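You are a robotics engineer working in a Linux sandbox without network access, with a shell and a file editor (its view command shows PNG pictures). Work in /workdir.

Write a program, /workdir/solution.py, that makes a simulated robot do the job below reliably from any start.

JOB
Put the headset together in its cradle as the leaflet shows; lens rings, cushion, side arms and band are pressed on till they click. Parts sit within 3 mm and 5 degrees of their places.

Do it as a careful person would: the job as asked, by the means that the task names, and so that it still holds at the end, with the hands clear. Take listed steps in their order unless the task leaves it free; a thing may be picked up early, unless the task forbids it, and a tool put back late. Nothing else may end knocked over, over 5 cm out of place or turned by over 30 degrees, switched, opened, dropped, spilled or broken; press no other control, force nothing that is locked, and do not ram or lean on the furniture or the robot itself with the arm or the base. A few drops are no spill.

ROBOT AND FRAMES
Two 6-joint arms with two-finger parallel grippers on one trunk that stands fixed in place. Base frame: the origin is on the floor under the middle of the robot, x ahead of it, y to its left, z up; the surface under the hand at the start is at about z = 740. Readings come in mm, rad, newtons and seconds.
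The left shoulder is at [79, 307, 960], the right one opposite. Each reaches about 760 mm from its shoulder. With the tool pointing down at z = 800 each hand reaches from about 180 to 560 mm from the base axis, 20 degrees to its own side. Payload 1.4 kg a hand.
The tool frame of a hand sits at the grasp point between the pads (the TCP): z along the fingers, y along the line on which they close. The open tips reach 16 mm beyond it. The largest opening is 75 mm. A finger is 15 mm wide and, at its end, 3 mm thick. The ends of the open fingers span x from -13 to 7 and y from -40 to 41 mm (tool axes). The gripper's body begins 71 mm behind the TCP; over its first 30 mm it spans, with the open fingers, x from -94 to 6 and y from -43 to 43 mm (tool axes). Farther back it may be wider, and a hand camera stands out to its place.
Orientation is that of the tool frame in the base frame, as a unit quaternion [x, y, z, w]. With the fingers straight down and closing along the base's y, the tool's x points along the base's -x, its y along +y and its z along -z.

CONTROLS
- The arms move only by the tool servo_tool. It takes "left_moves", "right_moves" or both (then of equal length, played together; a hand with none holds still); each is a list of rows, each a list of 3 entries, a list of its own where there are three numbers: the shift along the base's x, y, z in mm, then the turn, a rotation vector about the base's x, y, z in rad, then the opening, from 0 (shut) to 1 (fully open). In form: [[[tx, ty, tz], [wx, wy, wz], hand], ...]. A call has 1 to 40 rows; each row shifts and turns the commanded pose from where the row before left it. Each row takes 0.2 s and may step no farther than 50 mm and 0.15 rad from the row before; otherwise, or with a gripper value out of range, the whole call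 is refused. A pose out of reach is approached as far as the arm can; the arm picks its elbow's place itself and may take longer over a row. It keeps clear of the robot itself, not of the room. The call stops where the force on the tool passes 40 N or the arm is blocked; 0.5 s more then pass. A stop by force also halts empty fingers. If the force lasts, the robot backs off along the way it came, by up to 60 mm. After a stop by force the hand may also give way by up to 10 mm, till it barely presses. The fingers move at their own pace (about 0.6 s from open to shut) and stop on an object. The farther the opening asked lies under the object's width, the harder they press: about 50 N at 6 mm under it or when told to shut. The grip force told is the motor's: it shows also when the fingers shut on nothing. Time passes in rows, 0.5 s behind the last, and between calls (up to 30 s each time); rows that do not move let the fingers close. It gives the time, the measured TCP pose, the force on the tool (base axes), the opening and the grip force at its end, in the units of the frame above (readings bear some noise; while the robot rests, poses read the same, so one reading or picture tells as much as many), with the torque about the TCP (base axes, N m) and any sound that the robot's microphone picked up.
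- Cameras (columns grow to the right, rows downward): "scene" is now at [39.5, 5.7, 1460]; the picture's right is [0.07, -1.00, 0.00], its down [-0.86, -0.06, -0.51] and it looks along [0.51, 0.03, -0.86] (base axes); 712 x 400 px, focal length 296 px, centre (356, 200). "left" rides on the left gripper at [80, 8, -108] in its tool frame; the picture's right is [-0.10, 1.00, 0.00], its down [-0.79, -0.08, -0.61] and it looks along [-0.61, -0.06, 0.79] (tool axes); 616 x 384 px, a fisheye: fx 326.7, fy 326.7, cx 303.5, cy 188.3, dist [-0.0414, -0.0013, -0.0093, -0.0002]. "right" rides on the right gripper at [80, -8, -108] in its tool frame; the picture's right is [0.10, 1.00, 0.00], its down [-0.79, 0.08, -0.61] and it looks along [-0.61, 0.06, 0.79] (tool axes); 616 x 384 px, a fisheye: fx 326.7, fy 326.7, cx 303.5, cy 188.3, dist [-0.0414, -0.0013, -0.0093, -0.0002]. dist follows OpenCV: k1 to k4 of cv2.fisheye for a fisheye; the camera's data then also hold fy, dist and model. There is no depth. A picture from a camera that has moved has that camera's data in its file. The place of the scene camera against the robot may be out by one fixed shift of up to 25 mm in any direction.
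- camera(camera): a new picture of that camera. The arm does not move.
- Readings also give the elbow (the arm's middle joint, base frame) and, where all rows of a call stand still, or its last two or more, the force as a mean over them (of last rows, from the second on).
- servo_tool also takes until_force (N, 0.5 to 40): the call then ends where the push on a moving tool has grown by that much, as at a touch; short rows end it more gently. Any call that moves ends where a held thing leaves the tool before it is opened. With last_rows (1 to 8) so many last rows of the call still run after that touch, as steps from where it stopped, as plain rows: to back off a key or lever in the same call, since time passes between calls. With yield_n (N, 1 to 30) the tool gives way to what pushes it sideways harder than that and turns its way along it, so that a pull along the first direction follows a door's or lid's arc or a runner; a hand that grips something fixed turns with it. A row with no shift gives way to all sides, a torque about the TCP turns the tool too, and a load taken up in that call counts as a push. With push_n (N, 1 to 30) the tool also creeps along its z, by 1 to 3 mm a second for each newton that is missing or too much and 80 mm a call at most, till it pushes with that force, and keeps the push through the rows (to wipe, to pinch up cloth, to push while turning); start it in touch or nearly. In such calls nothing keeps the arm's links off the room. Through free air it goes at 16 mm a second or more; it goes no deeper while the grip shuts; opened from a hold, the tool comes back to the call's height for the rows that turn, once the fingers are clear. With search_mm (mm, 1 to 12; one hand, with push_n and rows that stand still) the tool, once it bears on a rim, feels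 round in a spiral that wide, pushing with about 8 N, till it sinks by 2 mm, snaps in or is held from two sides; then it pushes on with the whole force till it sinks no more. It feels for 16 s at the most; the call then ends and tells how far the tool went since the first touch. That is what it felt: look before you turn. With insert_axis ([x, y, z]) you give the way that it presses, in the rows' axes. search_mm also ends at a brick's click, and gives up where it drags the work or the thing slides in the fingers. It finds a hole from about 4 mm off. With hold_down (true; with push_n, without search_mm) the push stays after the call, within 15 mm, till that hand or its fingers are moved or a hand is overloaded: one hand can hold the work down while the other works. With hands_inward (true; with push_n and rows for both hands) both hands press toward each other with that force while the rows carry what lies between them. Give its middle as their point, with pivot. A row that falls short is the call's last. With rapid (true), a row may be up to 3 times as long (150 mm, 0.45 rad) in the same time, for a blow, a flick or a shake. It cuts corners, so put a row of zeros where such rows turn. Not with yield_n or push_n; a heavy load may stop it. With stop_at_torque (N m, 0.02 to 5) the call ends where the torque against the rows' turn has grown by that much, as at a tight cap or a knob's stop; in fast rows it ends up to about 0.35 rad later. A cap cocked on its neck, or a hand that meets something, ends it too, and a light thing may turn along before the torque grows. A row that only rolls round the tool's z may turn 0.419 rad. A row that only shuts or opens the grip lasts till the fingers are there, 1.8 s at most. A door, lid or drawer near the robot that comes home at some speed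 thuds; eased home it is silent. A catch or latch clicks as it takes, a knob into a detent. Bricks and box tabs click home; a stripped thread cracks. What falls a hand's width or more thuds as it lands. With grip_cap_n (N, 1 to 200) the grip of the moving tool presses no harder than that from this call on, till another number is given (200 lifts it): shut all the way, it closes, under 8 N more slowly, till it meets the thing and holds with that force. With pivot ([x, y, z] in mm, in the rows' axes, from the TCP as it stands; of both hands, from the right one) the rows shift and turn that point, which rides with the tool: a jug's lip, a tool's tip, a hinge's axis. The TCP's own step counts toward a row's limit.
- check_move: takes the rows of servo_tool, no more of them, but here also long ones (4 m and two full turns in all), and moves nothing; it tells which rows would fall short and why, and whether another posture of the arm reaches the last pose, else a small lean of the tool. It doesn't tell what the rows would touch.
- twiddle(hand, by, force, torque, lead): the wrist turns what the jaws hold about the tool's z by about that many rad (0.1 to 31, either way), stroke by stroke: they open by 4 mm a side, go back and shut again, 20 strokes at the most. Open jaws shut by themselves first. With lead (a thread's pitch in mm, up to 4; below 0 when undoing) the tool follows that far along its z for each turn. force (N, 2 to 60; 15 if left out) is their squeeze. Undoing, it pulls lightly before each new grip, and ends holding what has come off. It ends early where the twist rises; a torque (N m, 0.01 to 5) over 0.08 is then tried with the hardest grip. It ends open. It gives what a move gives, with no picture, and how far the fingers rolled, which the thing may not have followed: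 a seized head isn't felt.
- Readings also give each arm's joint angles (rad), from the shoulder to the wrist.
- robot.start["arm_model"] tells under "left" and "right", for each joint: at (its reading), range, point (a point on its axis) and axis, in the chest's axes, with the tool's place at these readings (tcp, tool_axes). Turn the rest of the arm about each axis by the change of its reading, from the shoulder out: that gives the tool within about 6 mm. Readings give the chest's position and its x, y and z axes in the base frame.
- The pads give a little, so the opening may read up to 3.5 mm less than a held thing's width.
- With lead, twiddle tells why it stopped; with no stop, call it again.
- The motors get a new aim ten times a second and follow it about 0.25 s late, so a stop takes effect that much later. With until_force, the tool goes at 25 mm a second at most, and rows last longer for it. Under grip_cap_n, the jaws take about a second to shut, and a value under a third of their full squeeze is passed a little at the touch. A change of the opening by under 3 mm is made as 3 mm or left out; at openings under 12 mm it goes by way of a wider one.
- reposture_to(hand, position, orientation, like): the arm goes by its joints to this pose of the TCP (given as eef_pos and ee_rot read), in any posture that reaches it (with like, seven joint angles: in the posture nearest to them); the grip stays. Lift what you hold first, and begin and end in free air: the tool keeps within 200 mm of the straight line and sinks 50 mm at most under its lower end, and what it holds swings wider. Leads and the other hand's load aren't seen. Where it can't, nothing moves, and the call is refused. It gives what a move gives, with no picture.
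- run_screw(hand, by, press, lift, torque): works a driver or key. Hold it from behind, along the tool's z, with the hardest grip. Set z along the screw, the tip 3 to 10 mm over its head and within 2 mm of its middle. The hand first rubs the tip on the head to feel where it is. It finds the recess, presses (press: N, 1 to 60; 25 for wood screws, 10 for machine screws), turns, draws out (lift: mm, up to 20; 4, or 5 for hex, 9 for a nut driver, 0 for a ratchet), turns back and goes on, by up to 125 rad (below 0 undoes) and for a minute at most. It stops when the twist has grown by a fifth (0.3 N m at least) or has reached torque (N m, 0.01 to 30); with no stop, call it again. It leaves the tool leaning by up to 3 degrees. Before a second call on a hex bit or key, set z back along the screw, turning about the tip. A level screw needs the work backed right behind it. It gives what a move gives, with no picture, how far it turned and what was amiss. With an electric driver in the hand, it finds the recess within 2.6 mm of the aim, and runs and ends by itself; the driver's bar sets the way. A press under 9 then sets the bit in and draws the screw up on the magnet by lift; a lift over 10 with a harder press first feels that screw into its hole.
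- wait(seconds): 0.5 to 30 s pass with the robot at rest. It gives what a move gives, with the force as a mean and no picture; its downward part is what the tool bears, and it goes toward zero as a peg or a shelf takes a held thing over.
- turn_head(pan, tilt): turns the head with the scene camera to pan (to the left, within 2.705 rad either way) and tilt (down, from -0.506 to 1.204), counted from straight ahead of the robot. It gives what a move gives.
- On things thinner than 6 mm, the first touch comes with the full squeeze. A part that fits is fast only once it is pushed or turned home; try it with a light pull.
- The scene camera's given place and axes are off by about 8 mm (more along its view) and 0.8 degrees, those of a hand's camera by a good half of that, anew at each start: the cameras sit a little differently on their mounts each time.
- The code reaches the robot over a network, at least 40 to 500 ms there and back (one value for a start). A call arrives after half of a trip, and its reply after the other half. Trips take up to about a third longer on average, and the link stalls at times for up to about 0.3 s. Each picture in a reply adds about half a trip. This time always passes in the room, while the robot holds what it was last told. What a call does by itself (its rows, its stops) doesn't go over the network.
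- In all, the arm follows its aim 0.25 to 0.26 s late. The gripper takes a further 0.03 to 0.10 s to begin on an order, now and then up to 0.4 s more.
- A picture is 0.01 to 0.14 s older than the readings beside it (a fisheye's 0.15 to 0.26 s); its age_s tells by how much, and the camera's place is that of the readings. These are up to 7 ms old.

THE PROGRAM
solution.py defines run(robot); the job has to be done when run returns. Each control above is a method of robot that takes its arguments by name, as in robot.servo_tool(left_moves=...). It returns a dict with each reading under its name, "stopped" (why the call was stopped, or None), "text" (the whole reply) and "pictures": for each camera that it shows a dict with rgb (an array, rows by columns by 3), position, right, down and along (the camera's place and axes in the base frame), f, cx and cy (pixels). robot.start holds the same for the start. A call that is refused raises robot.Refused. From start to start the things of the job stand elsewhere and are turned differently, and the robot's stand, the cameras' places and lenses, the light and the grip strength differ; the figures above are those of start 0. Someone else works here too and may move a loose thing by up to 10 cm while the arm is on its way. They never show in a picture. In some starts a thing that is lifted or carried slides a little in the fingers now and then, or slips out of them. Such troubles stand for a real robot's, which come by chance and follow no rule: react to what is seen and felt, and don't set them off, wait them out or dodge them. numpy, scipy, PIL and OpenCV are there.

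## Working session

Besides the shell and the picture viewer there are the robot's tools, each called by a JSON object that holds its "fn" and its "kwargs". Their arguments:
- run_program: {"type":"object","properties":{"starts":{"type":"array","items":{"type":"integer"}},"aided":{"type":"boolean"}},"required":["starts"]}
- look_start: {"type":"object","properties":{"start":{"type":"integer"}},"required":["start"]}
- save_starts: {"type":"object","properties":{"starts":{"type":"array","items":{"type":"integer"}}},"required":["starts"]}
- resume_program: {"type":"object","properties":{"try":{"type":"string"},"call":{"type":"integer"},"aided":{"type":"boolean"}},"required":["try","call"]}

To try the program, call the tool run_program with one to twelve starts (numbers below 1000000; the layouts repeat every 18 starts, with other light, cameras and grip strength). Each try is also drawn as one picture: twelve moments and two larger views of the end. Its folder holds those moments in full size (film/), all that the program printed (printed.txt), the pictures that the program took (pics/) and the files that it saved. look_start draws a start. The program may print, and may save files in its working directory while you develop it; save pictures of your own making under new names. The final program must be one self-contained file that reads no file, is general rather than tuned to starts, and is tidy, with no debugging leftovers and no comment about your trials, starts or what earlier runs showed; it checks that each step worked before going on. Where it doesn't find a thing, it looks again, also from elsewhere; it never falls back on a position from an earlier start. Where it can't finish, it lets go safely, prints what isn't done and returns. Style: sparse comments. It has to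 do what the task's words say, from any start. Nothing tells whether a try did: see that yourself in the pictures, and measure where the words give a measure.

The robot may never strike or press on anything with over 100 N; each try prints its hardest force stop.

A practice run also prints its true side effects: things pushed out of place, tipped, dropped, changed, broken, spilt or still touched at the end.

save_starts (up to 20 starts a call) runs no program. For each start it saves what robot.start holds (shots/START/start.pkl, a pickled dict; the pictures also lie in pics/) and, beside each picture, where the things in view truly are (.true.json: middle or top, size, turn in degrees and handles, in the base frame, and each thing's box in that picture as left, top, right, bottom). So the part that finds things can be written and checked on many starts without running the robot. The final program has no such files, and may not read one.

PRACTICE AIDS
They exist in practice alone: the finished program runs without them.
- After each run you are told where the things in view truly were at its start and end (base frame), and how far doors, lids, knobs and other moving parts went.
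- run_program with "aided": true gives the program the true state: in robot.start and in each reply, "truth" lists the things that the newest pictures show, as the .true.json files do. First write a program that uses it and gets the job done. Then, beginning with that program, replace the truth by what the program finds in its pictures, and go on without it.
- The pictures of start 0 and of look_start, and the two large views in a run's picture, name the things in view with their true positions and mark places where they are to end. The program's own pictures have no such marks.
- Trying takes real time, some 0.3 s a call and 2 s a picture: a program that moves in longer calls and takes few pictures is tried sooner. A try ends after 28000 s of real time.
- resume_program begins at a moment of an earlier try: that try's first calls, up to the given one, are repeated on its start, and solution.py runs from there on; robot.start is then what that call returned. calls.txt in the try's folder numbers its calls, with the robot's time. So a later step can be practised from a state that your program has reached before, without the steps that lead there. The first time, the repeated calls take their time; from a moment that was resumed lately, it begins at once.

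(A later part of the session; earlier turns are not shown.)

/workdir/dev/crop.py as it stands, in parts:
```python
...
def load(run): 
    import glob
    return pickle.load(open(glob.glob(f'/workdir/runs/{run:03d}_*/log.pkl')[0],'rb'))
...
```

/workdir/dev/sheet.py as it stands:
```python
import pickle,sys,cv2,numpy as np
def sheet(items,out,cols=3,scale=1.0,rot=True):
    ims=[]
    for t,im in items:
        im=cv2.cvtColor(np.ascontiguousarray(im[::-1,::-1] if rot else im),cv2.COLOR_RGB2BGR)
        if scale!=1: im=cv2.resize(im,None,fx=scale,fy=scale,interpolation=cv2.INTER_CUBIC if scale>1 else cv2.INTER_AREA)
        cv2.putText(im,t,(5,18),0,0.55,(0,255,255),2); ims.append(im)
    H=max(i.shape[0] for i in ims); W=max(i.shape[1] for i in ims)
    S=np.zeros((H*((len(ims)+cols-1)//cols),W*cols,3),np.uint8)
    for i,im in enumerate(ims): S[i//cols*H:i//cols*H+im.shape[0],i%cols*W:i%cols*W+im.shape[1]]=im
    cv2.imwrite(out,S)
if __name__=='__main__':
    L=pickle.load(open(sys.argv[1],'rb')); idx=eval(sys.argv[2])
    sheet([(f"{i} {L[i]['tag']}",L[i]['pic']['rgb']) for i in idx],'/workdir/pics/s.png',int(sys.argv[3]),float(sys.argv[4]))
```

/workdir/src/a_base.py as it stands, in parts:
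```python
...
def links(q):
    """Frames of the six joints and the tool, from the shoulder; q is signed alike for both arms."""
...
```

{"fn": "run_program", "kwargs": {"starts": [0,1,2,3,4,5,6,7,8], "aided": true}}

```text
start 0: the program ran to its end; ended at 46 s after 28 calls; force stops 0; side effects: none; picture: runs/008_start0/film.png
truly, at the start (base frame, mm): spacer frame middle [436.0, 202.0, 746.0], turned 10.0 degrees; lens ring middle [386.0, -210.0, 747.0], turned 65.0 degrees; side arm middle [475.0, -214.0, 807.0], turned 24.0 degrees; lens ring middle [607.0, -246.0, 747.0], turned 18.0 degrees; side arm middle [516.0, -196.0, 807.0], turned 24.0 degrees; face cushion middle [434.0, 383.0, 754.0], turned 141.0 degrees; battery band middle [618.0, -498.0, 794.0], turned 72.0 degrees; slotted block middle [496.0, -205.0, 752.0], turned 24.0 degrees; headset visor middle [500.0, -30.0, 783.0], turned -90.0 degrees; band rest middle [608.0, -432.0, 751.0], turned -28.0 degrees
truly, at the end (base frame, mm): spacer frame middle [436.0, 202.0, 746.0], turned 10.0 degrees; lens ring middle [386.0, -210.0, 747.0], turned 65.0 degrees; side arm middle [475.0, -214.0, 807.0], turned 24.0 degrees; lens ring middle [607.0, -246.0, 747.0], turned 18.0 degrees; side arm middle [516.0, -196.0, 807.0], turned 24.0 degrees; face cushion middle [434.0, 383.0, 754.0], turned 141.0 degrees; battery band middle [618.0, -498.0, 794.0], turned 72.0 degrees; slotted block middle [496.0, -205.0, 752.0], turned 24.0 degrees; headset visor middle [500.0, -30.0, 783.0], turned -90.0 degrees; band rest middle [608.0, -432.0, 751.0], turned -28.0 degrees; leaflet middle [778.0, -31.0, 873.0], turned -84.0 degrees

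start 1: the program ran to its end; ended at 7 s after 3 calls; force stops 0; side effects: none; picture: runs/008_start1/film.png
truly, at the start (base frame, mm): spacer frame middle [351.0, -53.0, 746.0], turned -92.0 degrees; lens ring middle [621.0, -135.0, 747.0], turned -32.0 degrees; side arm middle [460.0, -229.0, 807.0], turned 12.0 degrees; lens ring middle [355.0, -296.0, 747.0], turned -76.0 degrees; side arm middle [504.0, -219.0, 807.0], turned 12.0 degrees; face cushion middle [455.0, 264.0, 754.0], turned -122.0 degrees; battery band middle [437.0, -428.0, 798.0], turned 29.0 degrees; headset visor middle [500.0, -30.0, 783.0], turned -90.0 degrees; slotted block middle [482.0, -224.0, 752.0], turned 12.0 degrees; band rest middle [523.0, -415.0, 751.0], turned 8.0 degrees
truly, at the end (base frame, mm): spacer frame middle [351.0, -53.0, 746.0], turned -92.0 degrees; lens ring middle [621.0, -135.0, 747.0], turned -32.0 degrees; side arm middle [460.0, -229.0, 807.0], turned 12.0 degrees; lens ring middle [355.0, -296.0, 747.0], turned -76.0 degrees; side arm middle [504.0, -219.0, 807.0], turned 12.0 degrees; face cushion middle [455.0, 264.0, 754.0], turned -122.0 degrees; battery band middle [437.0, -428.0, 798.0], turned 29.0 degrees

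start 2: the program ran to its end; ended at 6 s after 3 calls; force stops 0; side effects: none; picture: runs/008_start2/film.png
truly, at the start (base frame, mm): spacer frame middle [568.0, 189.0, 746.0], turned -175.0 degrees; lens ring middle [360.0, 39.0, 747.0], turned 110.0 degrees; side arm middle [358.0, -235.0, 807.0], turned 23.0 degrees; lens ring middle [561.0, -260.0, 747.0], turned -85.0 degrees; side arm middle [400.0, -217.0, 807.0], turned 23.0 degrees; face cushion middle [572.0, 365.0, 754.0], turned -1.0 degrees; battery band middle [511.0, -438.0, 794.0], turned 88.0 degrees; slotted block middle [379.0, -226.0, 752.0], turned 23.0 degrees; band rest middle [540.0, -377.0, 751.0], turned 20.0 degrees; headset visor middle [500.0, 20.0, 783.0], turned -90.0 degrees
truly, at the end (base frame, mm): spacer frame middle [568.0, 189.0, 746.0], turned -175.0 degrees; lens ring middle [360.0, 39.0, 747.0], turned 110.0 degrees; side arm middle [358.0, -235.0, 807.0], turned 23.0 degrees; lens ring middle [561.0, -260.0, 747.0], turned -85.0 degrees; side arm middle [400.0, -217.0, 807.0], turned 23.0 degrees; face cushion middle [572.0, 365.0, 754.0], turned -1.0 degrees; battery band middle [511.0, -438.0, 794.0], turned 88.0 degrees

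start 3: the program ran to its end; ended at 6 s after 3 calls; force stops 0; side effects: none; picture: runs/008_start3/film.png
truly, at the start (base frame, mm): spacer frame middle [377.0, 256.0, 746.0], turned 10.0 degrees; lens ring middle [360.0, 43.0, 747.0], turned -122.0 degrees; side arm middle [482.0, -81.0, 807.0], turned 1.0 degrees; lens ring middle [353.0, -172.0, 747.0], turned 175.0 degrees; side arm middle [527.0, -80.0, 807.0], turned 1.0 degrees; face cushion middle [398.0, 457.0, 754.0], turned 59.0 degrees; battery band middle [596.0, -338.0, 794.0], turned 83.0 degrees; slotted block middle [505.0, -81.0, 752.0], turned 1.0 degrees; band rest middle [512.0, -286.0, 751.0], turned -1.0 degrees; headset visor middle [500.0, 70.0, 783.0], turned -90.0 degrees
truly, at the end (base frame, mm): spacer frame middle [377.0, 256.0, 746.0], turned 10.0 degrees; lens ring middle [360.0, 43.0, 747.0], turned -122.0 degrees; side arm middle [482.0, -81.0, 807.0], turned 1.0 degrees; lens ring middle [353.0, -172.0, 747.0], turned 175.0 degrees; side arm middle [527.0, -80.0, 807.0], turned 1.0 degrees; face cushion middle [398.0, 457.0, 754.0], turned 59.0 degrees; battery band middle [596.0, -338.0, 794.0], turned 83.0 degrees

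start 4: the program ran to its end; ended at 34 s after 24 calls; force stops 0; side effects: none; picture: runs/008_start4/film.png
truly, at the start (base frame, mm): spacer frame middle [383.0, 305.0, 746.0], turned -161.0 degrees; lens ring middle [384.0, 25.0, 747.0], turned 126.0 degrees; side arm middle [470.0, -130.0, 807.0], turned -40.0 degrees; lens ring middle [643.0, -197.0, 747.0], turned 0.0 degrees; side arm middle [505.0, -158.0, 807.0], turned -40.0 degrees; face cushion middle [517.0, 444.0, 754.0], turned 1.0 degrees; battery band middle [602.0, -368.0, 798.0], turned 173.0 degrees; headset visor middle [500.0, 70.0, 783.0], turned -90.0 degrees; slotted block middle [487.0, -144.0, 752.0], turned -40.0 degrees
truly, at the end (base frame, mm): spacer frame middle [383.0, 305.0, 746.0], turned -161.0 degrees; lens ring middle [384.0, 25.0, 747.0], turned 126.0 degrees; side arm middle [470.0, -130.0, 807.0], turned -40.0 degrees; lens ring middle [643.0, -197.0, 747.0], turned 0.0 degrees; side arm middle [505.0, -158.0, 807.0], turned -40.0 degrees; face cushion middle [517.0, 444.0, 754.0], turned 1.0 degrees; battery band middle [602.0, -368.0, 798.0], turned 173.0 degrees; slotted block middle [487.0, -144.0, 752.0], turned -40.0 degrees; headset visor middle [500.0, 70.0, 783.0], turned -90.0 degrees; band rest middle [570.0, -348.0, 751.0], turned 17.0 degrees; leaflet middle [742.0, 90.0, 873.0], turned -76.0 degrees

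start 5: the program ran to its end; ended at 6 s after 3 calls; force stops 0; side effects: none; picture: runs/008_start5/film.png
truly, at the start (base frame, mm): spacer frame middle [357.0, 230.0, 746.0], turned -83.0 degrees; lens ring middle [403.0, -11.0, 747.0], turned 5.0 degrees; side arm middle [462.0, -159.0, 807.0], turned -1.0 degrees; lens ring middle [518.0, -25.0, 747.0], turned 179.0 degrees; side arm middle [507.0, -159.0, 807.0], turned -1.0 degrees; face cushion middle [396.0, 526.0, 754.0], turned 90.0 degrees; battery band middle [433.0, -320.0, 798.0], turned -148.0 degrees; band rest middle [461.0, -265.0, 751.0], turned 10.0 degrees; slotted block middle [485.0, -159.0, 752.0], turned -1.0 degrees; headset visor middle [500.0, 120.0, 783.0], turned -90.0 degrees
truly, at the end (base frame, mm): spacer frame middle [357.0, 230.0, 746.0], turned -83.0 degrees; lens ring middle [403.0, -11.0, 747.0], turned 5.0 degrees; side arm middle [462.0, -159.0, 807.0], turned -1.0 degrees; lens ring middle [518.0, -25.0, 747.0], turned 179.0 degrees; side arm middle [507.0, -159.0, 807.0], turned -1.0 degrees; face cushion middle [396.0, 526.0, 754.0], turned 90.0 degrees; battery band middle [433.0, -320.0, 798.0], turned -148.0 degrees

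start 6: the program ran to its end; ended at 38 s after 24 calls; force stops 0; side effects: none; picture: runs/008_start6/film.png
truly, at the start (base frame, mm): spacer frame middle [474.0, 222.0, 746.0], turned -4.0 degrees; lens ring middle [303.0, -174.0, 747.0], turned 89.0 degrees; side arm middle [474.0, -168.0, 807.0], turned 31.0 degrees; lens ring middle [399.0, 57.0, 747.0], turned 131.0 degrees; side arm middle [513.0, -145.0, 807.0], turned 31.0 degrees; face cushion middle [398.0, 390.0, 754.0], turned -111.0 degrees; battery band middle [459.0, -422.0, 798.0], turned -29.0 degrees; headset visor middle [500.0, 20.0, 783.0], turned -90.0 degrees; band rest middle [392.0, -365.0, 751.0], turned 2.0 degrees; slotted block middle [494.0, -156.0, 752.0], turned 31.0 degrees; leaflet middle [693.0, -2.0, 873.0], turned -92.0 degrees
truly, at the end (base frame, mm): spacer frame middle [474.0, 222.0, 746.0], turned -4.0 degrees; lens ring middle [303.0, -174.0, 747.0], turned 89.0 degrees; side arm middle [474.0, -168.0, 807.0], turned 31.0 degrees; lens ring middle [399.0, 57.0, 747.0], turned 131.0 degrees; side arm middle [513.0, -145.0, 807.0], turned 31.0 degrees; face cushion middle [398.0, 390.0, 754.0], turned -111.0 degrees; battery band middle [459.0, -422.0, 798.0], turned -29.0 degrees; slotted block middle [494.0, -156.0, 752.0], turned 31.0 degrees; headset visor middle [500.0, 20.0, 783.0], turned -90.0 degrees; leaflet middle [693.0, -2.0, 873.0], turned -92.0 degrees; band rest middle [392.0, -365.0, 751.0], turned 2.0 degrees

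start 7: the program ran to its end; ended at 5 s after 3 calls; force stops 0; side effects: none; picture: runs/008_start7/film.png
truly, at the start (base frame, mm): spacer frame middle [459.0, 309.0, 746.0], turned 1.0 degrees; lens ring middle [369.0, -2.0, 747.0], turned 7.0 degrees; side arm middle [576.0, -66.0, 807.0], turned 13.0 degrees; lens ring middle [502.0, -25.0, 747.0], turned -96.0 degrees; side arm middle [620.0, -56.0, 807.0], turned 13.0 degrees; face cushion middle [401.0, 487.0, 754.0], turned 8.0 degrees; battery band middle [382.0, -345.0, 798.0], turned -146.0 degrees; band rest middle [402.0, -290.0, 751.0], turned 8.0 degrees; headset visor middle [500.0, 120.0, 783.0], turned -90.0 degrees; slotted block middle [598.0, -61.0, 752.0], turned 13.0 degrees
truly, at the end (base frame, mm): spacer frame middle [459.0, 309.0, 746.0], turned 1.0 degrees; lens ring middle [369.0, -2.0, 747.0], turned 7.0 degrees; side arm middle [576.0, -66.0, 807.0], turned 13.0 degrees; lens ring middle [502.0, -25.0, 747.0], turned -96.0 degrees; side arm middle [620.0, -56.0, 807.0], turned 13.0 degrees; face cushion middle [401.0, 487.0, 754.0], turned 8.0 degrees; battery band middle [382.0, -345.0, 798.0], turned -146.0 degrees

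start 8: the program ran to its end; ended at 4 s after 3 calls; force stops 0; side effects: none; picture: runs/008_start8/film.png
truly, at the start (base frame, mm): spacer frame middle [610.0, 219.0, 746.0], turned -2.0 degrees; lens ring middle [360.0, 84.0, 747.0], turned 128.0 degrees; side arm middle [397.0, -192.0, 807.0], turned -16.0 degrees; lens ring middle [404.0, 5.0, 747.0], turned -84.0 degrees; side arm middle [441.0, -205.0, 807.0], turned -16.0 degrees; face cushion middle [598.0, 448.0, 754.0], turned -5.0 degrees; battery band middle [508.0, -394.0, 798.0], turned -7.0 degrees; slotted block middle [419.0, -198.0, 752.0], turned -16.0 degrees; band rest middle [564.0, -393.0, 751.0], turned -20.0 degrees; headset visor middle [550.0, 20.0, 783.0], turned -90.0 degrees
truly, at the end (base frame, mm): spacer frame middle [610.0, 219.0, 746.0], turned -2.0 degrees; lens ring middle [360.0, 84.0, 747.0], turned 128.0 degrees; side arm middle [397.0, -192.0, 807.0], turned -16.0 degrees; lens ring middle [404.0, 5.0, 747.0], turned -84.0 degrees; side arm middle [441.0, -205.0, 807.0], turned -16.0 degrees; face cushion middle [598.0, 448.0, 754.0], turned -5.0 degrees; battery band middle [508.0, -394.0, 798.0], turned -7.0 degrees
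```

{"fn": "run_program", "kwargs": {"starts": [9,10,11,12,13,14,15,16,17], "aided": true}}

```text
start 9: the program ran to its end; ended at 39 s after 24 calls; force stops 0; side effects: none; picture: runs/009_start9/film.png
truly, at the start (base frame, mm): spacer frame middle [345.0, 161.0, 746.0], turned 166.0 degrees; lens ring middle [600.0, -138.0, 747.0], turned 68.0 degrees; side arm middle [562.0, -4.0, 807.0], turned 18.0 degrees; lens ring middle [481.0, -16.0, 747.0], turned -96.0 degrees; side arm middle [605.0, 9.0, 807.0], turned 18.0 degrees; face cushion middle [380.0, 583.0, 754.0], turned -76.0 degrees; battery band middle [442.0, -251.0, 798.0], turned -15.0 degrees; band rest middle [508.0, -249.0, 751.0], turned -5.0 degrees; headset visor middle [500.0, 170.0, 783.0], turned -90.0 degrees; slotted block middle [584.0, 3.0, 752.0], turned 18.0 degrees
truly, at the end (base frame, mm): spacer frame middle [345.0, 161.0, 746.0], turned 166.0 degrees; lens ring middle [600.0, -138.0, 747.0], turned 68.0 degrees; side arm middle [562.0, -4.0, 807.0], turned 18.0 degrees; lens ring middle [481.0, -16.0, 747.0], turned -96.0 degrees; side arm middle [605.0, 9.0, 807.0], turned 18.0 degrees; face cushion middle [380.0, 583.0, 754.0], turned -76.0 degrees; battery band middle [442.0, -251.0, 798.0], turned -15.0 degrees; headset visor middle [500.0, 170.0, 783.0], turned -90.0 degrees; band rest middle [508.0, -249.0, 751.0], turned -5.0 degrees; leaflet middle [681.0, 294.0, 873.0], turned -88.0 degrees; slotted block middle [584.0, 3.0, 752.0], turned 18.0 degrees

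start 10: the program ran to its end; ended at 6 s after 3 calls; force stops 0; side effects: none; picture: runs/009_start10/film.png
truly, at the start (base frame, mm): spacer frame middle [380.0, 255.0, 746.0], turned -104.0 degrees; lens ring middle [405.0, -109.0, 747.0], turned 50.0 degrees; side arm middle [481.0, -164.0, 807.0], turned -1.0 degrees; lens ring middle [497.0, -52.0, 747.0], turned 125.0 degrees; side arm middle [526.0, -164.0, 807.0], turned -1.0 degrees; face cushion middle [563.0, 450.0, 754.0], turned 89.0 degrees; battery band middle [459.0, -285.0, 798.0], turned 39.0 degrees; headset visor middle [550.0, 120.0, 783.0], turned -90.0 degrees; slotted block middle [504.0, -164.0, 752.0], turned -1.0 degrees; band rest middle [541.0, -256.0, 751.0], turned 6.0 degrees
truly, at the end (base frame, mm): spacer frame middle [380.0, 255.0, 746.0], turned -104.0 degrees; lens ring middle [405.0, -109.0, 747.0], turned 50.0 degrees; side arm middle [481.0, -164.0, 807.0], turned -1.0 degrees; lens ring middle [497.0, -52.0, 747.0], turned 125.0 degrees; side arm middle [526.0, -164.0, 807.0], turned -1.0 degrees; face cushion middle [563.0, 450.0, 754.0], turned 89.0 degrees; battery band middle [459.0, -285.0, 798.0], turned 39.0 degrees

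start 11: the program ran to its end; ended at 34 s after 24 calls; force stops 0; side effects: none; picture: runs/009_start11/film.png
truly, at the start (base frame, mm): spacer frame middle [359.0, 318.0, 746.0], turned -119.0 degrees; lens ring middle [334.0, -116.0, 747.0], turned -20.0 degrees; side arm middle [476.0, -5.0, 807.0], turned -28.0 degrees; lens ring middle [360.0, 102.0, 747.0], turned 158.0 degrees; side arm middle [516.0, -27.0, 807.0], turned -28.0 degrees; face cushion middle [559.0, 422.0, 754.0], turned 12.0 degrees; battery band middle [505.0, -285.0, 798.0], turned 81.0 degrees; headset visor middle [500.0, 170.0, 783.0], turned -90.0 degrees; slotted block middle [496.0, -16.0, 752.0], turned -28.0 degrees; band rest middle [561.0, -235.0, 751.0], turned -29.0 degrees
truly, at the end (base frame, mm): spacer frame middle [359.0, 318.0, 746.0], turned -119.0 degrees; lens ring middle [334.0, -116.0, 747.0], turned -20.0 degrees; side arm middle [476.0, -5.0, 807.0], turned -28.0 degrees; lens ring middle [360.0, 102.0, 747.0], turned 158.0 degrees; side arm middle [516.0, -27.0, 807.0], turned -28.0 degrees; face cushion middle [559.0, 422.0, 754.0], turned 12.0 degrees; battery band middle [505.0, -285.0, 798.0], turned 81.0 degrees; headset visor middle [500.0, 170.0, 783.0], turned -90.0 degrees; band rest middle [561.0, -235.0, 751.0], turned -29.0 degrees; slotted block middle [496.0, -16.0, 752.0], turned -28.0 degrees; leaflet middle [775.0, 155.0, 873.0], turned -90.0 degrees

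start 12: the program ran to its end; ended at 5 s after 3 calls; force stops 0; side effects: none; picture: runs/009_start12/film.png
truly, at the start (base frame, mm): spacer frame middle [444.0, 273.0, 746.0], turned -177.0 degrees; lens ring middle [309.0, -36.0, 747.0], turned -104.0 degrees; side arm middle [363.0, -221.0, 807.0], turned 11.0 degrees; lens ring middle [492.0, -90.0, 747.0], turned 127.0 degrees; side arm middle [407.0, -212.0, 807.0], turned 11.0 degrees; face cushion middle [362.0, 450.0, 754.0], turned 175.0 degrees; battery band middle [589.0, -352.0, 794.0], turned -126.0 degrees; slotted block middle [385.0, -217.0, 752.0], turned 11.0 degrees; band rest middle [480.0, -305.0, 751.0], turned 0.0 degrees
truly, at the end (base frame, mm): spacer frame middle [444.0, 273.0, 746.0], turned -177.0 degrees; lens ring middle [309.0, -36.0, 747.0], turned -104.0 degrees; side arm middle [363.0, -221.0, 807.0], turned 11.0 degrees; lens ring middle [492.0, -90.0, 747.0], turned 127.0 degrees; side arm middle [407.0, -212.0, 807.0], turned 11.0 degrees; face cushion middle [362.0, 450.0, 754.0], turned 175.0 degrees; battery band middle [589.0, -352.0, 794.0], turned -126.0 degrees

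start 13: the program ran to its end; ended at 5 s after 3 calls; force stops 0; side effects: none; picture: runs/009_start13/film.png
truly, at the start (base frame, mm): spacer frame middle [484.0, 305.0, 746.0], turned 161.0 degrees; lens ring middle [458.0, 143.0, 747.0], turned 152.0 degrees; side arm middle [468.0, -215.0, 807.0], turned -17.0 degrees; lens ring middle [397.0, -18.0, 747.0], turned 178.0 degrees; side arm middle [511.0, -228.0, 807.0], turned -17.0 degrees; face cushion middle [699.0, 381.0, 754.0], turned 141.0 degrees; battery band middle [549.0, -342.0, 798.0], turned 172.0 degrees
truly, at the end (base frame, mm): spacer frame middle [484.0, 305.0, 746.0], turned 161.0 degrees; lens ring middle [458.0, 143.0, 747.0], turned 152.0 degrees; side arm middle [468.0, -215.0, 807.0], turned -17.0 degrees; lens ring middle [397.0, -18.0, 747.0], turned 178.0 degrees; side arm middle [511.0, -228.0, 807.0], turned -17.0 degrees; face cushion middle [699.0, 381.0, 754.0], turned 141.0 degrees; battery band middle [549.0, -342.0, 798.0], turned 172.0 degrees

start 14: the program ran to its end; ended at 4 s after 3 calls; force stops 0; side effects: none; picture: runs/009_start14/film.png
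truly, at the start (base frame, mm): spacer frame middle [546.0, 252.0, 746.0], turned -11.0 degrees; lens ring middle [470.0, 95.0, 747.0], turned -167.0 degrees; side arm middle [450.0, -196.0, 807.0], turned -12.0 degrees; lens ring middle [433.0, -47.0, 747.0], turned 174.0 degrees; side arm middle [494.0, -205.0, 807.0], turned -12.0 degrees; face cushion middle [467.0, 446.0, 754.0], turned -117.0 degrees; battery band middle [682.0, -401.0, 798.0], turned 108.0 degrees; slotted block middle [472.0, -200.0, 752.0], turned -12.0 degrees
truly, at the end (base frame, mm): spacer frame middle [546.0, 252.0, 746.0], turned -11.0 degrees; lens ring middle [470.0, 95.0, 747.0], turned -167.0 degrees; side arm middle [450.0, -196.0, 807.0], turned -12.0 degrees; lens ring middle [433.0, -47.0, 747.0], turned 174.0 degrees; side arm middle [494.0, -205.0, 807.0], turned -12.0 degrees; face cushion middle [467.0, 446.0, 754.0], turned -117.0 degrees; battery band middle [682.0, -401.0, 798.0], turned 108.0 degrees

start 15: the program ran to its end; ended at 32 s after 24 calls; force stops 0; side effects: none; picture: runs/009_start15/film.png
truly, at the start (base frame, mm): spacer frame middle [370.0, 372.0, 746.0], turned -175.0 degrees; lens ring middle [333.0, 193.0, 747.0], turned 153.0 degrees; side arm middle [496.0, -71.0, 807.0], turned 12.0 degrees; lens ring middle [365.0, -26.0, 747.0], turned 84.0 degrees; side arm middle [540.0, -62.0, 807.0], turned 12.0 degrees; face cushion middle [396.0, 540.0, 754.0], turned -139.0 degrees; battery band middle [560.0, -268.0, 798.0], turned 149.0 degrees; headset visor middle [500.0, 170.0, 783.0], turned -90.0 degrees; slotted block middle [518.0, -66.0, 752.0], turned 12.0 degrees; band rest middle [529.0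, -192.0, 751.0], turned 2.0 degrees; leaflet middle [714.0, 165.0, 873.0], turned -83.0 degrees
truly, at the end (base frame, mm): spacer frame middle [370.0, 372.0, 746.0], turned -175.0 degrees; lens ring middle [333.0, 193.0, 747.0], turned 153.0 degrees; side arm middle [496.0, -71.0, 807.0], turned 12.0 degrees; lens ring middle [365.0, -26.0, 747.0], turned 84.0 degrees; side arm middle [540.0, -62.0, 807.0], turned 12.0 degrees; face cushion middle [396.0, 540.0, 754.0], turned -139.0 degrees; battery band middle [560.0, -268.0, 798.0], turned 149.0 degrees; headset visor middle [500.0, 170.0, 783.0], turned -90.0 degrees; band rest middle [529.0, -192.0, 751.0], turned 2.0 degrees; leaflet middle [714.0, 165.0, 873.0], turned -83.0 degrees; slotted block middle [518.0, -66.0, 752.0], turned 12.0 degrees

start 16: the program ran to its end; ended at 6 s after 3 calls; force stops 0; side effects: none; picture: runs/009_start16/film.png
truly, at the start (base frame, mm): spacer frame middle [459.0, 261.0, 746.0], turned -20.0 degrees; lens ring middle [347.0, -26.0, 747.0], turned 130.0 degrees; side arm middle [400.0, -197.0, 807.0], turned -15.0 degrees; lens ring middle [539.0, -96.0, 747.0], turned -40.0 degrees; side arm middle [443.0, -208.0, 807.0], turned -15.0 degrees; face cushion middle [512.0, 427.0, 754.0], turned -27.0 degrees; battery band middle [511.0, -400.0, 798.0], turned -130.0 degrees; slotted block middle [422.0, -203.0, 752.0], turned -15.0 degrees; band rest middle [480.0, -305.0, 751.0], turned 0.0 degrees; headset visor middle [500.0, 70.0, 783.0], turned -90.0 degrees
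truly, at the end (base frame, mm): spacer frame middle [459.0, 261.0, 746.0], turned -20.0 degrees; lens ring middle [347.0, -26.0, 747.0], turned 130.0 degrees; side arm middle [400.0, -197.0, 807.0], turned -15.0 degrees; lens ring middle [539.0, -96.0, 747.0], turned -40.0 degrees; side arm middle [443.0, -208.0, 807.0], turned -15.0 degrees; face cushion middle [512.0, 427.0, 754.0], turned -27.0 degrees; battery band middle [511.0, -400.0, 798.0], turned -130.0 degrees

start 17: the program ran to its end; ended at 37 s after 24 calls; force stops 0; side effects: none; picture: runs/009_start17/film.png
truly, at the start (base frame, mm): spacer frame middle [369.0, 193.0, 746.0], turned 83.0 degrees; lens ring middle [354.0, -97.0, 747.0], turned 66.0 degrees; side arm middle [471.0, -132.0, 807.0], turned 21.0 degrees; lens ring middle [603.0, -77.0, 747.0], turned 2.0 degrees; side arm middle [513.0, -116.0, 807.0], turned 21.0 degrees; face cushion middle [467.0, 413.0, 754.0], turned 14.0 degrees; battery band middle [394.0, -383.0, 794.0], turned -171.0 degrees; band rest middle [396.0, -325.0, 751.0], turned 26.0 degrees; slotted block middle [492.0, -124.0, 752.0], turned 21.0 degrees; headset visor middle [500.0, 70.0, 783.0], turned -90.0 degrees
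truly, at the end (base frame, mm): spacer frame middle [369.0, 193.0, 746.0], turned 83.0 degrees; lens ring middle [354.0, -97.0, 747.0], turned 66.0 degrees; side arm middle [471.0, -132.0, 807.0], turned 21.0 degrees; lens ring middle [603.0, -77.0, 747.0], turned 2.0 degrees; side arm middle [513.0, -116.0, 807.0], turned 21.0 degrees; face cushion middle [467.0, 413.0, 754.0], turned 14.0 degrees; battery band middle [394.0, -383.0, 794.0], turned -171.0 degrees; headset visor middle [500.0, 70.0, 783.0], turned -90.0 degrees; slotted block middle [492.0, -124.0, 752.0], turned 21.0 degrees; band rest middle [396.0, -325.0, 751.0], turned 26.0 degrees; leaflet middle [785.0, 18.0, 873.0], turned -87.0 degrees
```

```bash
cd /workdir; cat > /tmp/t2.py <<'EOF'
import pickle,glob,numpy as np,sys
sys.path.insert(0,'/workdir/dev')
from sheet import sheet
np.set_printoptions(precision=1,suppress=True,linewidth=200)
L=pickle.load(open('runs/008_start0/log.pkl','rb'))
for l in L:
    if 'cmd' in l: print(l['tag'].ljust(7),*[(l['cmd'][h]-l['meas'][h])*1000 for h in('left','right')],l['r']['left_contact_force'],l['r']['clock'])
sheet([(l['tag'],l['pic']['rgb']) for l in L if 'pic' in l],'pics/s.png',2,1,rot=False)
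for f in sorted(glob.glob('runs/00[89]_*/log.pkl')):
    L=pickle.load(open(f,'rb')); C=[l for l in L if 'cmd' in l]
    if len(C)>5: print(f[5:16],*[((C[4]['cmd'][h]-C[4]['meas'][h])-(C[3]['cmd'][h]-C[3]['meas'][h]))*500 for h in('left','right')],((C[4]['cmd']['left']-C[4]['meas']['left'])+(C[3]['cmd']['left']-C[3]['meas']['left']))*500)
EOF
python3 /tmp/t2.py
```

```text
        [ 1.8 -5.1  5.9  2.2 -7.8  8.1] [-7.8 -2.3  4.3  4.6  4.3  9.3] [1.2, 0.9, 2.5] 3.1
q0      [ -3.6  12.9 -12.4  -2.9   4.3   2.3] [ 4.6  9.  -6.8 -6.4  6.9  1. ] [-5.6, 2.2, -1.5] 17.7
a0.06   [ 2.1 11.2 -5.7  0.7  6.5  8.5] [ 5.4  8.5 -7.   6.9  2.5  7.6] [-2.7, 0.0, -1.5] 19.1
a0      [ -4.2 -11.1  -2.8  -1.6  -5.9  -2.3] [ -2.1 -17.4  12.4  -8.   -9.1  -3.8] [3.5, -0.8, 1.5] 20.4
a0.06   [-1.2  9.4 -3.1  3.  10.4  7.2] [ 3.8 10.4 -6.2  6.3  3.2  7.3] [-0.6, 0.3, 0.2] 21.8
a0.055  [-0.8  2.4  4.2 -3.5  2.1  1.5] [ 1.4  5.4 -0.8 -0.  -0.6  1.3] [-2.2, 1.4, -0.2] 22.9
a0.05   [-4.3 -0.9  4.5 -2.9 -1.2 -1. ] [-0.6  0.9  3.5 -1.1 -5.1 -2.1] [2.0, 0.6, 1.3] 24.0
a0.045  [-3.7 -4.2  4.7 -4.7 -5.  -3.5] [-4.4 -2.7  7.2 -3.8 -0.9 -3.9] [0.2, 0.0, 0.7] 25.1
a0.04   [-3.  -9.6 -1.8  4.1 -9.6 -7.9] [-1.6 -8.7 12.5 -9.1 -5.1 -6.8] [2.9, -0.8, -0.1] 26.2
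a0.035  [ -1.8 -12.3   2.2  -3.5 -10.9  -9.7] [ -4.4 -13.1   9.8  -4.3  -3.2  -9. ] [1.4, 0.0, -0.3] 27.3
a0.03   [ -5.2 -10.   -0.9   0.1  -3.   -3.9] [ -4.9 -16.   13.7  -9.   -0.4  -3.7] [2.6, -0.3, -0.5] 28.4
a0.025  [ -3.3 -14.6   3.7  -5.2  -6.7  -5.8] [ -3.1 -14.6   6.6  -4.7  -5.9  -6.6] [-1.0, 0.4, -0.6] 29.5
a0.023  [ -4.1 -15.9   6.2  -7.5  -6.   -3.3] [ -0.5 -16.6  10.8  -9.8  -7.   -9.3] [1.9, -0.4, -0.2] 30.6
a0.021  [ -2.7 -18.5   9.1 -10.4  -9.   -6.5] [ -2.  -13.    6.   -3.2   0.9  -0.9] [0.8, 0.3, -0.7] 31.9
a0.019  [ -3.3 -10.   -2.9   0.8  -7.   -5.5] [ -3.5 -15.7   8.7  -5.3  -1.3  -3.4] [1.7, -1.0, -0.5] 33.1
a0.021  [-2.  -8.1 -5.2  3.3 -4.7 -2.8] [ -2.3 -15.    9.4  -6.7   0.2  -2.7] [2.9, -0.9, 0.6] 34.2
a0.023  [-0.2 -5.8 -8.5  6.4 -2.6 -0.7] [ -0.8 -12.8   6.4  -3.7   2.4  -0.2] [0.1, 0.9, 0.8] 35.3
a0.025  [  2.2  -3.1 -11.3   7.3  -5.   -0.2] [ -1.5 -10.8   4.9  -2.1   4.6   0.3] [-1.4, 1.7, -0.9] 36.4
a0.027  [  1.2  -1.9 -12.    9.5  -1.7   4.5] [-0.7 -8.9  3.  -0.1  6.7  1.4] [-1.2, 0.6, -1.6] 37.5
wait    [  1.6  -0.2 -14.6  12.7  -2.5   4.6] [-0.  -8.8  2.9 -0.2  6.4  0.8] [-0.2, -0.3, -0.7] 40.4
wait    [  1.6  -0.5 -13.5  11.8  -2.5   4.6] [ 0.3 -7.2  0.1  3.2  4.3 -0.9] [0.1, 0.0, 0.4] 43.3
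wait    [  1.6  -0.4 -13.2  11.4  -2.5   4.6] [ 0.3 -6.8 -0.5  3.4  4.3 -0.9] [-0.7, 0.7, -1.2] 46.2
008_start0/ [ 1.5 10.2 -0.2  2.3  8.2  4.7] [ 2.9 13.9 -9.3  7.1  6.1  5.5] [-2.7 -0.8 -3.   0.7  2.3  2.5]
008_start4/ [ 3.7 14.3 -2.1  4.4  4.7  1.8] [  2.2  16.6 -10.1   7.9   5.8   6.8] [-0.1  1.9 -3.4 -0.9  1.8  0.1]
008_start6/ [ 1.9 13.1 -5.1  5.   6.6  7.8] [ 0.9 14.8 -6.   6.6  6.4  7. ] [ 0.6 -1.7 -4.9  1.8  0.8 -1.7]
009_start11 [ 4.  13.8 -9.3 11.4  5.2  7.4] [ 1.9 14.3 -9.6  6.9  7.1  4.3] [ 0.2 -4.  -4.   6.5  0.4  0.2]
009_start15 [ 0.7 13.8 -6.1  5.5  7.5  5.7] [ 4.8 14.  -6.7  7.8  3.1  4.8] [ 4.2 -2.5 -5.   3.  -4.3 -5.1]
009_start17 [ 1.4 13.8 -7.4  7.2  9.2  5.8] [ 1.7 15.5 -7.1  9.8  7.8  7.3] [-2.   5.6 -8.1  0.4  2.4  0.8]
009_start9/ [  2.8  18.5 -13.3  12.1   7.    6.3] [ 3.7 15.  -9.4  8.4  3.8  3.6] [ 3.2  1.9 -8.4  4.6 -3.5 -4. ]
```

View /workdir/pics/s.png

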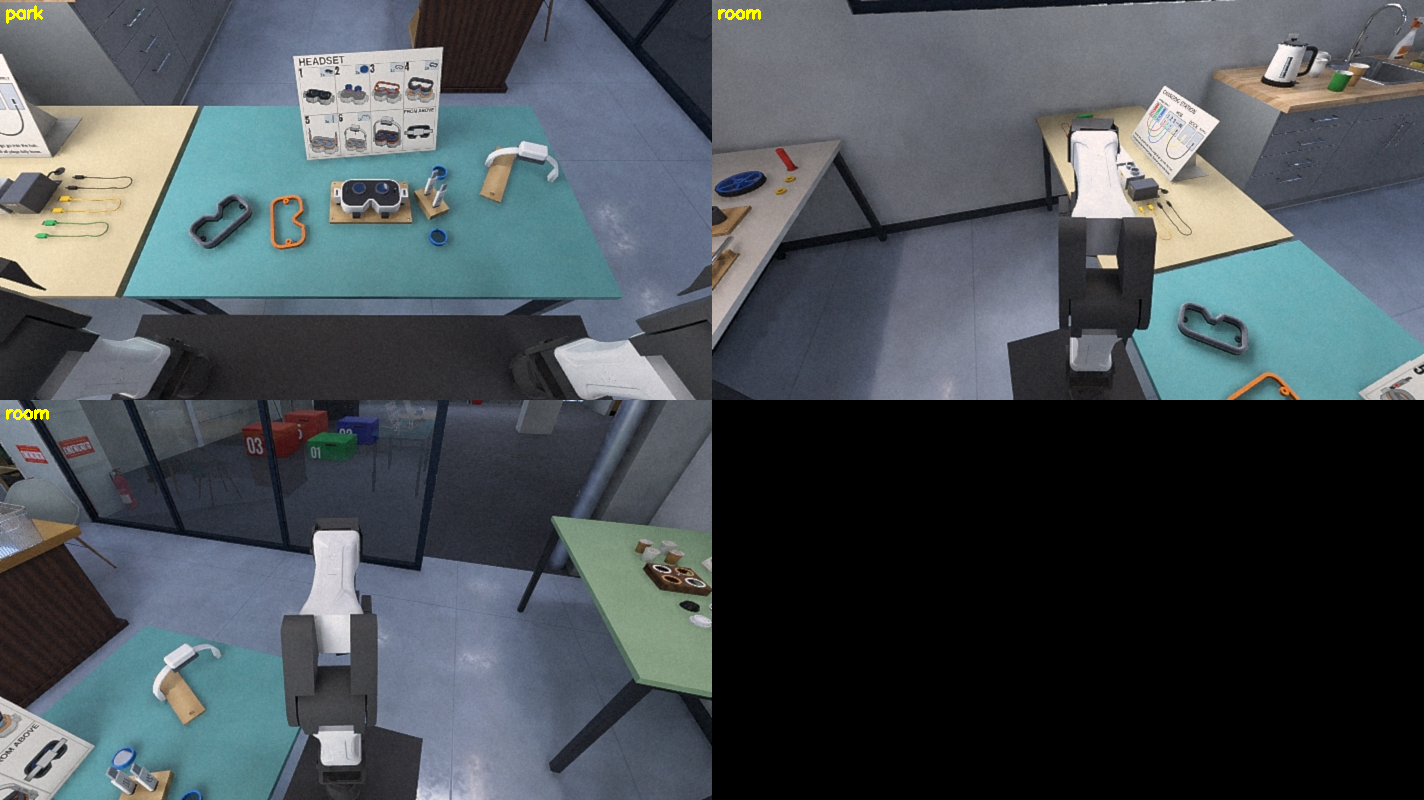

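```bash
cd /workdir; cat > /tmp/t3.py <<'EOF'
import pickle,glob,numpy as np,sys
sys.path.insert(0,'/workdir/src')
from a_base import *
np.set_printoptions(precision=1,suppress=True,linewidth=200)
def jq(r,h):
    s=1 if h=='left' else -1; j=np.array(r[h+'_joint angles']); return np.array([-s*j[0],j[1],j[3],j[4],s*(j[5]-np.pi/2),s*j[6]])
for f in ('runs/008_start0/log.pkl','runs/009_start9/log.pkl'):
  L=pickle.load(open(f,'rb')); C=[l for l in L if 'cmd' in l]
  for a,l in zip(C[2:],C[3:]):
    print(l['tag'].ljust(7),*[(l['cmd'][h]-jq(l['r'],h))*1000 for h in('left','right')],np.array(l['r']['left_eef_pos'])-a['r']['left_eef_pos'],links(jq(l['r'],'left'))[-1][:3,3]+[60,300,960.2]-l['r']['left_eef_pos'])
EOF
python3 /tmp/t3.py
```

```text
a0      [ -3.  -10.   -4.   -3.   -6.2  -2. ] [ -3.  -16.    9.   -6.   -9.8  -3. ] [ -7.3 -30.6   2.2] [-0.7 -0.3  0. ]
a0.06   [-1.  11.  -6.   5.   8.8  9. ] [ 3.  13.  -9.   7.   5.2  8. ] [ 8.6 31.2 -2.2] [-0.2  0.3  0. ]
a0.055  [-1.   5.   0.  -2.   1.8  2. ] [ 1.   8.  -4.   0.   0.2  1. ] [-0.2 -2.1 -0.2] [-0.6  0.3 -0. ]
a0.05   [-4.   1.   2.  -2.  -1.2 -3. ] [-2.   3.   3.  -2.  -4.8 -2. ] [-0.1 -0.9 -0.4] [-0.4 -0.1  0.2]
a0.045  [-4.  -4.   5.  -7.  -6.2 -5. ] [-5.  -2.   6.  -3.  -0.8 -4. ] [-1.  -2.6 -0.5] [-0.4  0.4  0.1]
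a0.04   [-3.  -7.  -4.   4.  -9.2 -8. ] [-1.  -7.  11.  -8.  -5.8 -5. ] [-0.6 -2.7 -2.9] [-0.5  0.   0.5]
a0.035  [ -1.  -10.   -2.   -1.  -11.2  -8. ] [ -5.  -11.    7.   -4.   -2.8  -7. ] [-1.4 -3.2  0.5] [-0.5 -0.1 -0.1]
a0.03   [-5.  -8.  -2.  -1.  -2.2 -4. ] [ -6.  -16.   12.   -9.    1.2  -3. ] [-0.4 -2.4  1.1] [-0.5 -0.1  0.5]
a0.025  [ -3.  -13.    3.   -6.   -7.2  -7. ] [ -4.  -12.    5.   -4.   -5.8  -6. ] [-0.9 -3.3  0. ] [-0.3 -0.   0.5]
a0.023  [ -3.  -15.    5.   -8.   -7.2  -4. ] [ -1.  -14.    5.   -6.   -7.8  -8. ] [-0.1 -0.8  0.4] [-0.5 -0.3  0. ]
a0.021  [ -3.  -17.    7.  -10.   -9.2  -8. ] [ -3.  -12.    7.   -6.    1.2  -1. ] [-0.3 -1.5  0. ] [-0.4  0.2  0. ]
a0.019  [-3.  -7.  -9.   4.  -6.2 -4. ] [ -3.  -14.    9.   -6.   -0.8  -3. ] [-0.5 -1.1  1.2] [-0.8  0.  -0.3]
a0.021  [ -1.   -5.  -11.    8.   -4.2  -2. ] [ -3.  -12.    7.   -4.    1.2  -1. ] [ 0.1  0.3 -0.1] [-0.5 -0.4 -0.1]
a0.023  [  1.   -3.  -13.    8.   -4.2  -2. ] [ -1.  -10.    5.   -2.    3.2  -1. ] [-0.1  0.1 -0.2] [-0.8 -0.2  0. ]
a0.025  [  3.   -1.  -15.   10.   -5.2   0. ] [-2.  -8.   3.   0.   5.2  3. ] [-0.3  0.6  0.1] [-0.4 -0.3 -0. ]
a0.027  [  1.    1.  -17.   12.   -1.2   4. ] [ 0.  -6.  -1.   2.   5.2  1. ] [0.6 1.2 0. ] [-0.6  0.2 -0.1]
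wait    [  1.    1.  -17.   12.   -1.2   4. ] [ 0.  -6.  -1.   2.   5.2  1. ] [ 0.1 -0.1  0.2] [-0.7  0.3 -0.3]
wait    [  1.    1.  -17.   12.   -1.2   4. ] [ 0.  -6.  -1.   2.   5.2  1. ] [0.1 0.  0.2] [-0.8  0.3 -0.5]
wait    [  1.    1.  -15.   12.   -1.2   4. ] [ 0.  -6.  -1.   2.   5.2  1. ] [0.  0.  0.1] [-0.3  0.1  0.1]
a0      [  0.  -14.    0.   -4.   -9.2  -8. ] [ -3.  -16.    7.   -8.   -5.8  -5. ] [ -7.8 -31.9   2.7] [-0.4  0.2 -0.2]
a0.06   [  6.   20.  -20.   15.    4.8   2. ] [ 5.  13.  -9.   5.   1.2  4. ] [ 6.8 30.9 -1.5] [ 0.  -0.2  0.2]
a0.055  [  1.   15.  -15.    9.    1.8  -3. ] [ 1.   8.  -4.   5.  -1.8 -1. ] [-0.4 -0.5  0.1] [ 0.1  0.  -0. ]
a0.05   [ 0.   7.  -1.  -2.  -3.2 -7. ] [ 0.   3.  -3.   7.  -6.8 -6. ] [ 0.7 -2.   0.6] [-0.  -0.   0.4]
a0.045  [-2.   3.  -2.   2.  -6.2 -5. ] [-3.  -2.   2.   2.  -2.8 -5. ] [ 0.6 -1.6 -0.7] [-0.5 -0.   0.3]
a0.04   [-5.  -2.  -2.   1.  -2.2 -8. ] [-1.  -7.   7.  -3.  -7.8 -7. ] [-1.1 -2.5 -1.6] [-0.3  0.3  0.3]
a0.035  [ 2.  -7.   1.  -3.  -9.2 -8. ] [ -3.  -11.    0.    3.   -3.8  -7. ] [-0.9 -4.7  0.2] [-0.8 -0.  -0.3]
a0.03   [ -3.  -10.    3.   -4.   -5.2  -9. ] [ -1.  -16.    5.   -2.   -8.8  -8. ] [-0.6 -1.6 -0.5] [-0.3  0.3  0.2]
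a0.025  [ -1.  -11.    1.    0.   -5.2  -4. ] [ -1.  -15.    3.    0.  -12.8  -8. ] [-0.7 -3.8  0.2] [-0.1  0.3  0.1]
a0.023  [ -1.  -10.    1.   -2.   -7.2  -7. ] [ -3.  -17.    5.   -2.   -1.8  -3. ] [-0.7 -0.8  0.2] [0.  0.2 0.7]
a0.021  [ -3.  -12.    3.   -4.   -4.2  -9. ] [ -5.  -16.    5.    1.   -3.8  -5. ] [-0.3 -0.7  0. ] [0.1 0.1 0.5]
a0.019  [  0.  -12.    0.    1.   -6.2  -4. ] [ -5.  -18.    7.   -1.   -5.8  -7. ] [ 0.2 -2.1  0.3] [-0.3  0.1  0.1]
a0.021  [ -1.  -10.   -4.    4.   -0.2  -2. ] [ -1.  -14.    5.    1.   -3.8  -5. ] [-0.1  1.  -0.5] [-0.3 -0.1 -0.1]
a0.023  [ 2.  -8.  -6.   6.  -0.2  0. ] [ 1.  -9.   0.   3.  -3.8 -3. ] [ 0.  -0.1  0.1] [-0.3 -0.1 -0.1]
a0.025  [ 3.  -6.  -8.   8.   1.8  2. ] [-1.  -7.  -4.   5.  -1.8 -1. ] [ 0.1  0.5 -0.2] [-0.3 -0.1  0.1]
a0.027  [  3.   -4.  -10.   10.    1.8   0. ] [ 0.  -5.  -2.   2.   0.2  1. ] [0.4 0.7 0.3] [-0.5  0.2 -0.2]
wait    [  3.   -4.  -10.   10.    1.8   0. ] [ 0.  -5.  -2.   2.   0.2  1. ] [0.1 0.  0.1] [-0.6  0.2 -0.3]
wait    [  3.   -4.  -10.   10.    1.8   0. ] [ 0.  -5.  -2.   2.   0.2  1. ] [0.  0.1 0.1] [-0.6  0.1 -0.4]
wait    [  3.   -4.  -10.   10.    1.8   0. ] [ 0.  -5.  -2.   2.   0.2  1. ] [0.  0.  0.1] [-0.6  0.1 -0.5]
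```

```bash
cd /workdir; cat > /tmp/t4.py <<'EOF'
import pickle,glob,numpy as np,sys
sys.path.insert(0,'/workdir/dev')
from sheet import sheet
out=[]
for s in range(18):
    f=glob.glob(f'runs/00[89]_start{s}/log.pkl')[0]; l=[l for l in pickle.load(open(f,'rb')) if 'pic' in l][0]
    out.append((str(s),l['pic']['rgb'][30:290,90:620]))
sheet(out,'pics/s.png',3,1,rot=False)
EOF
python3 /tmp/t4.py
```

```text
(no output)
```

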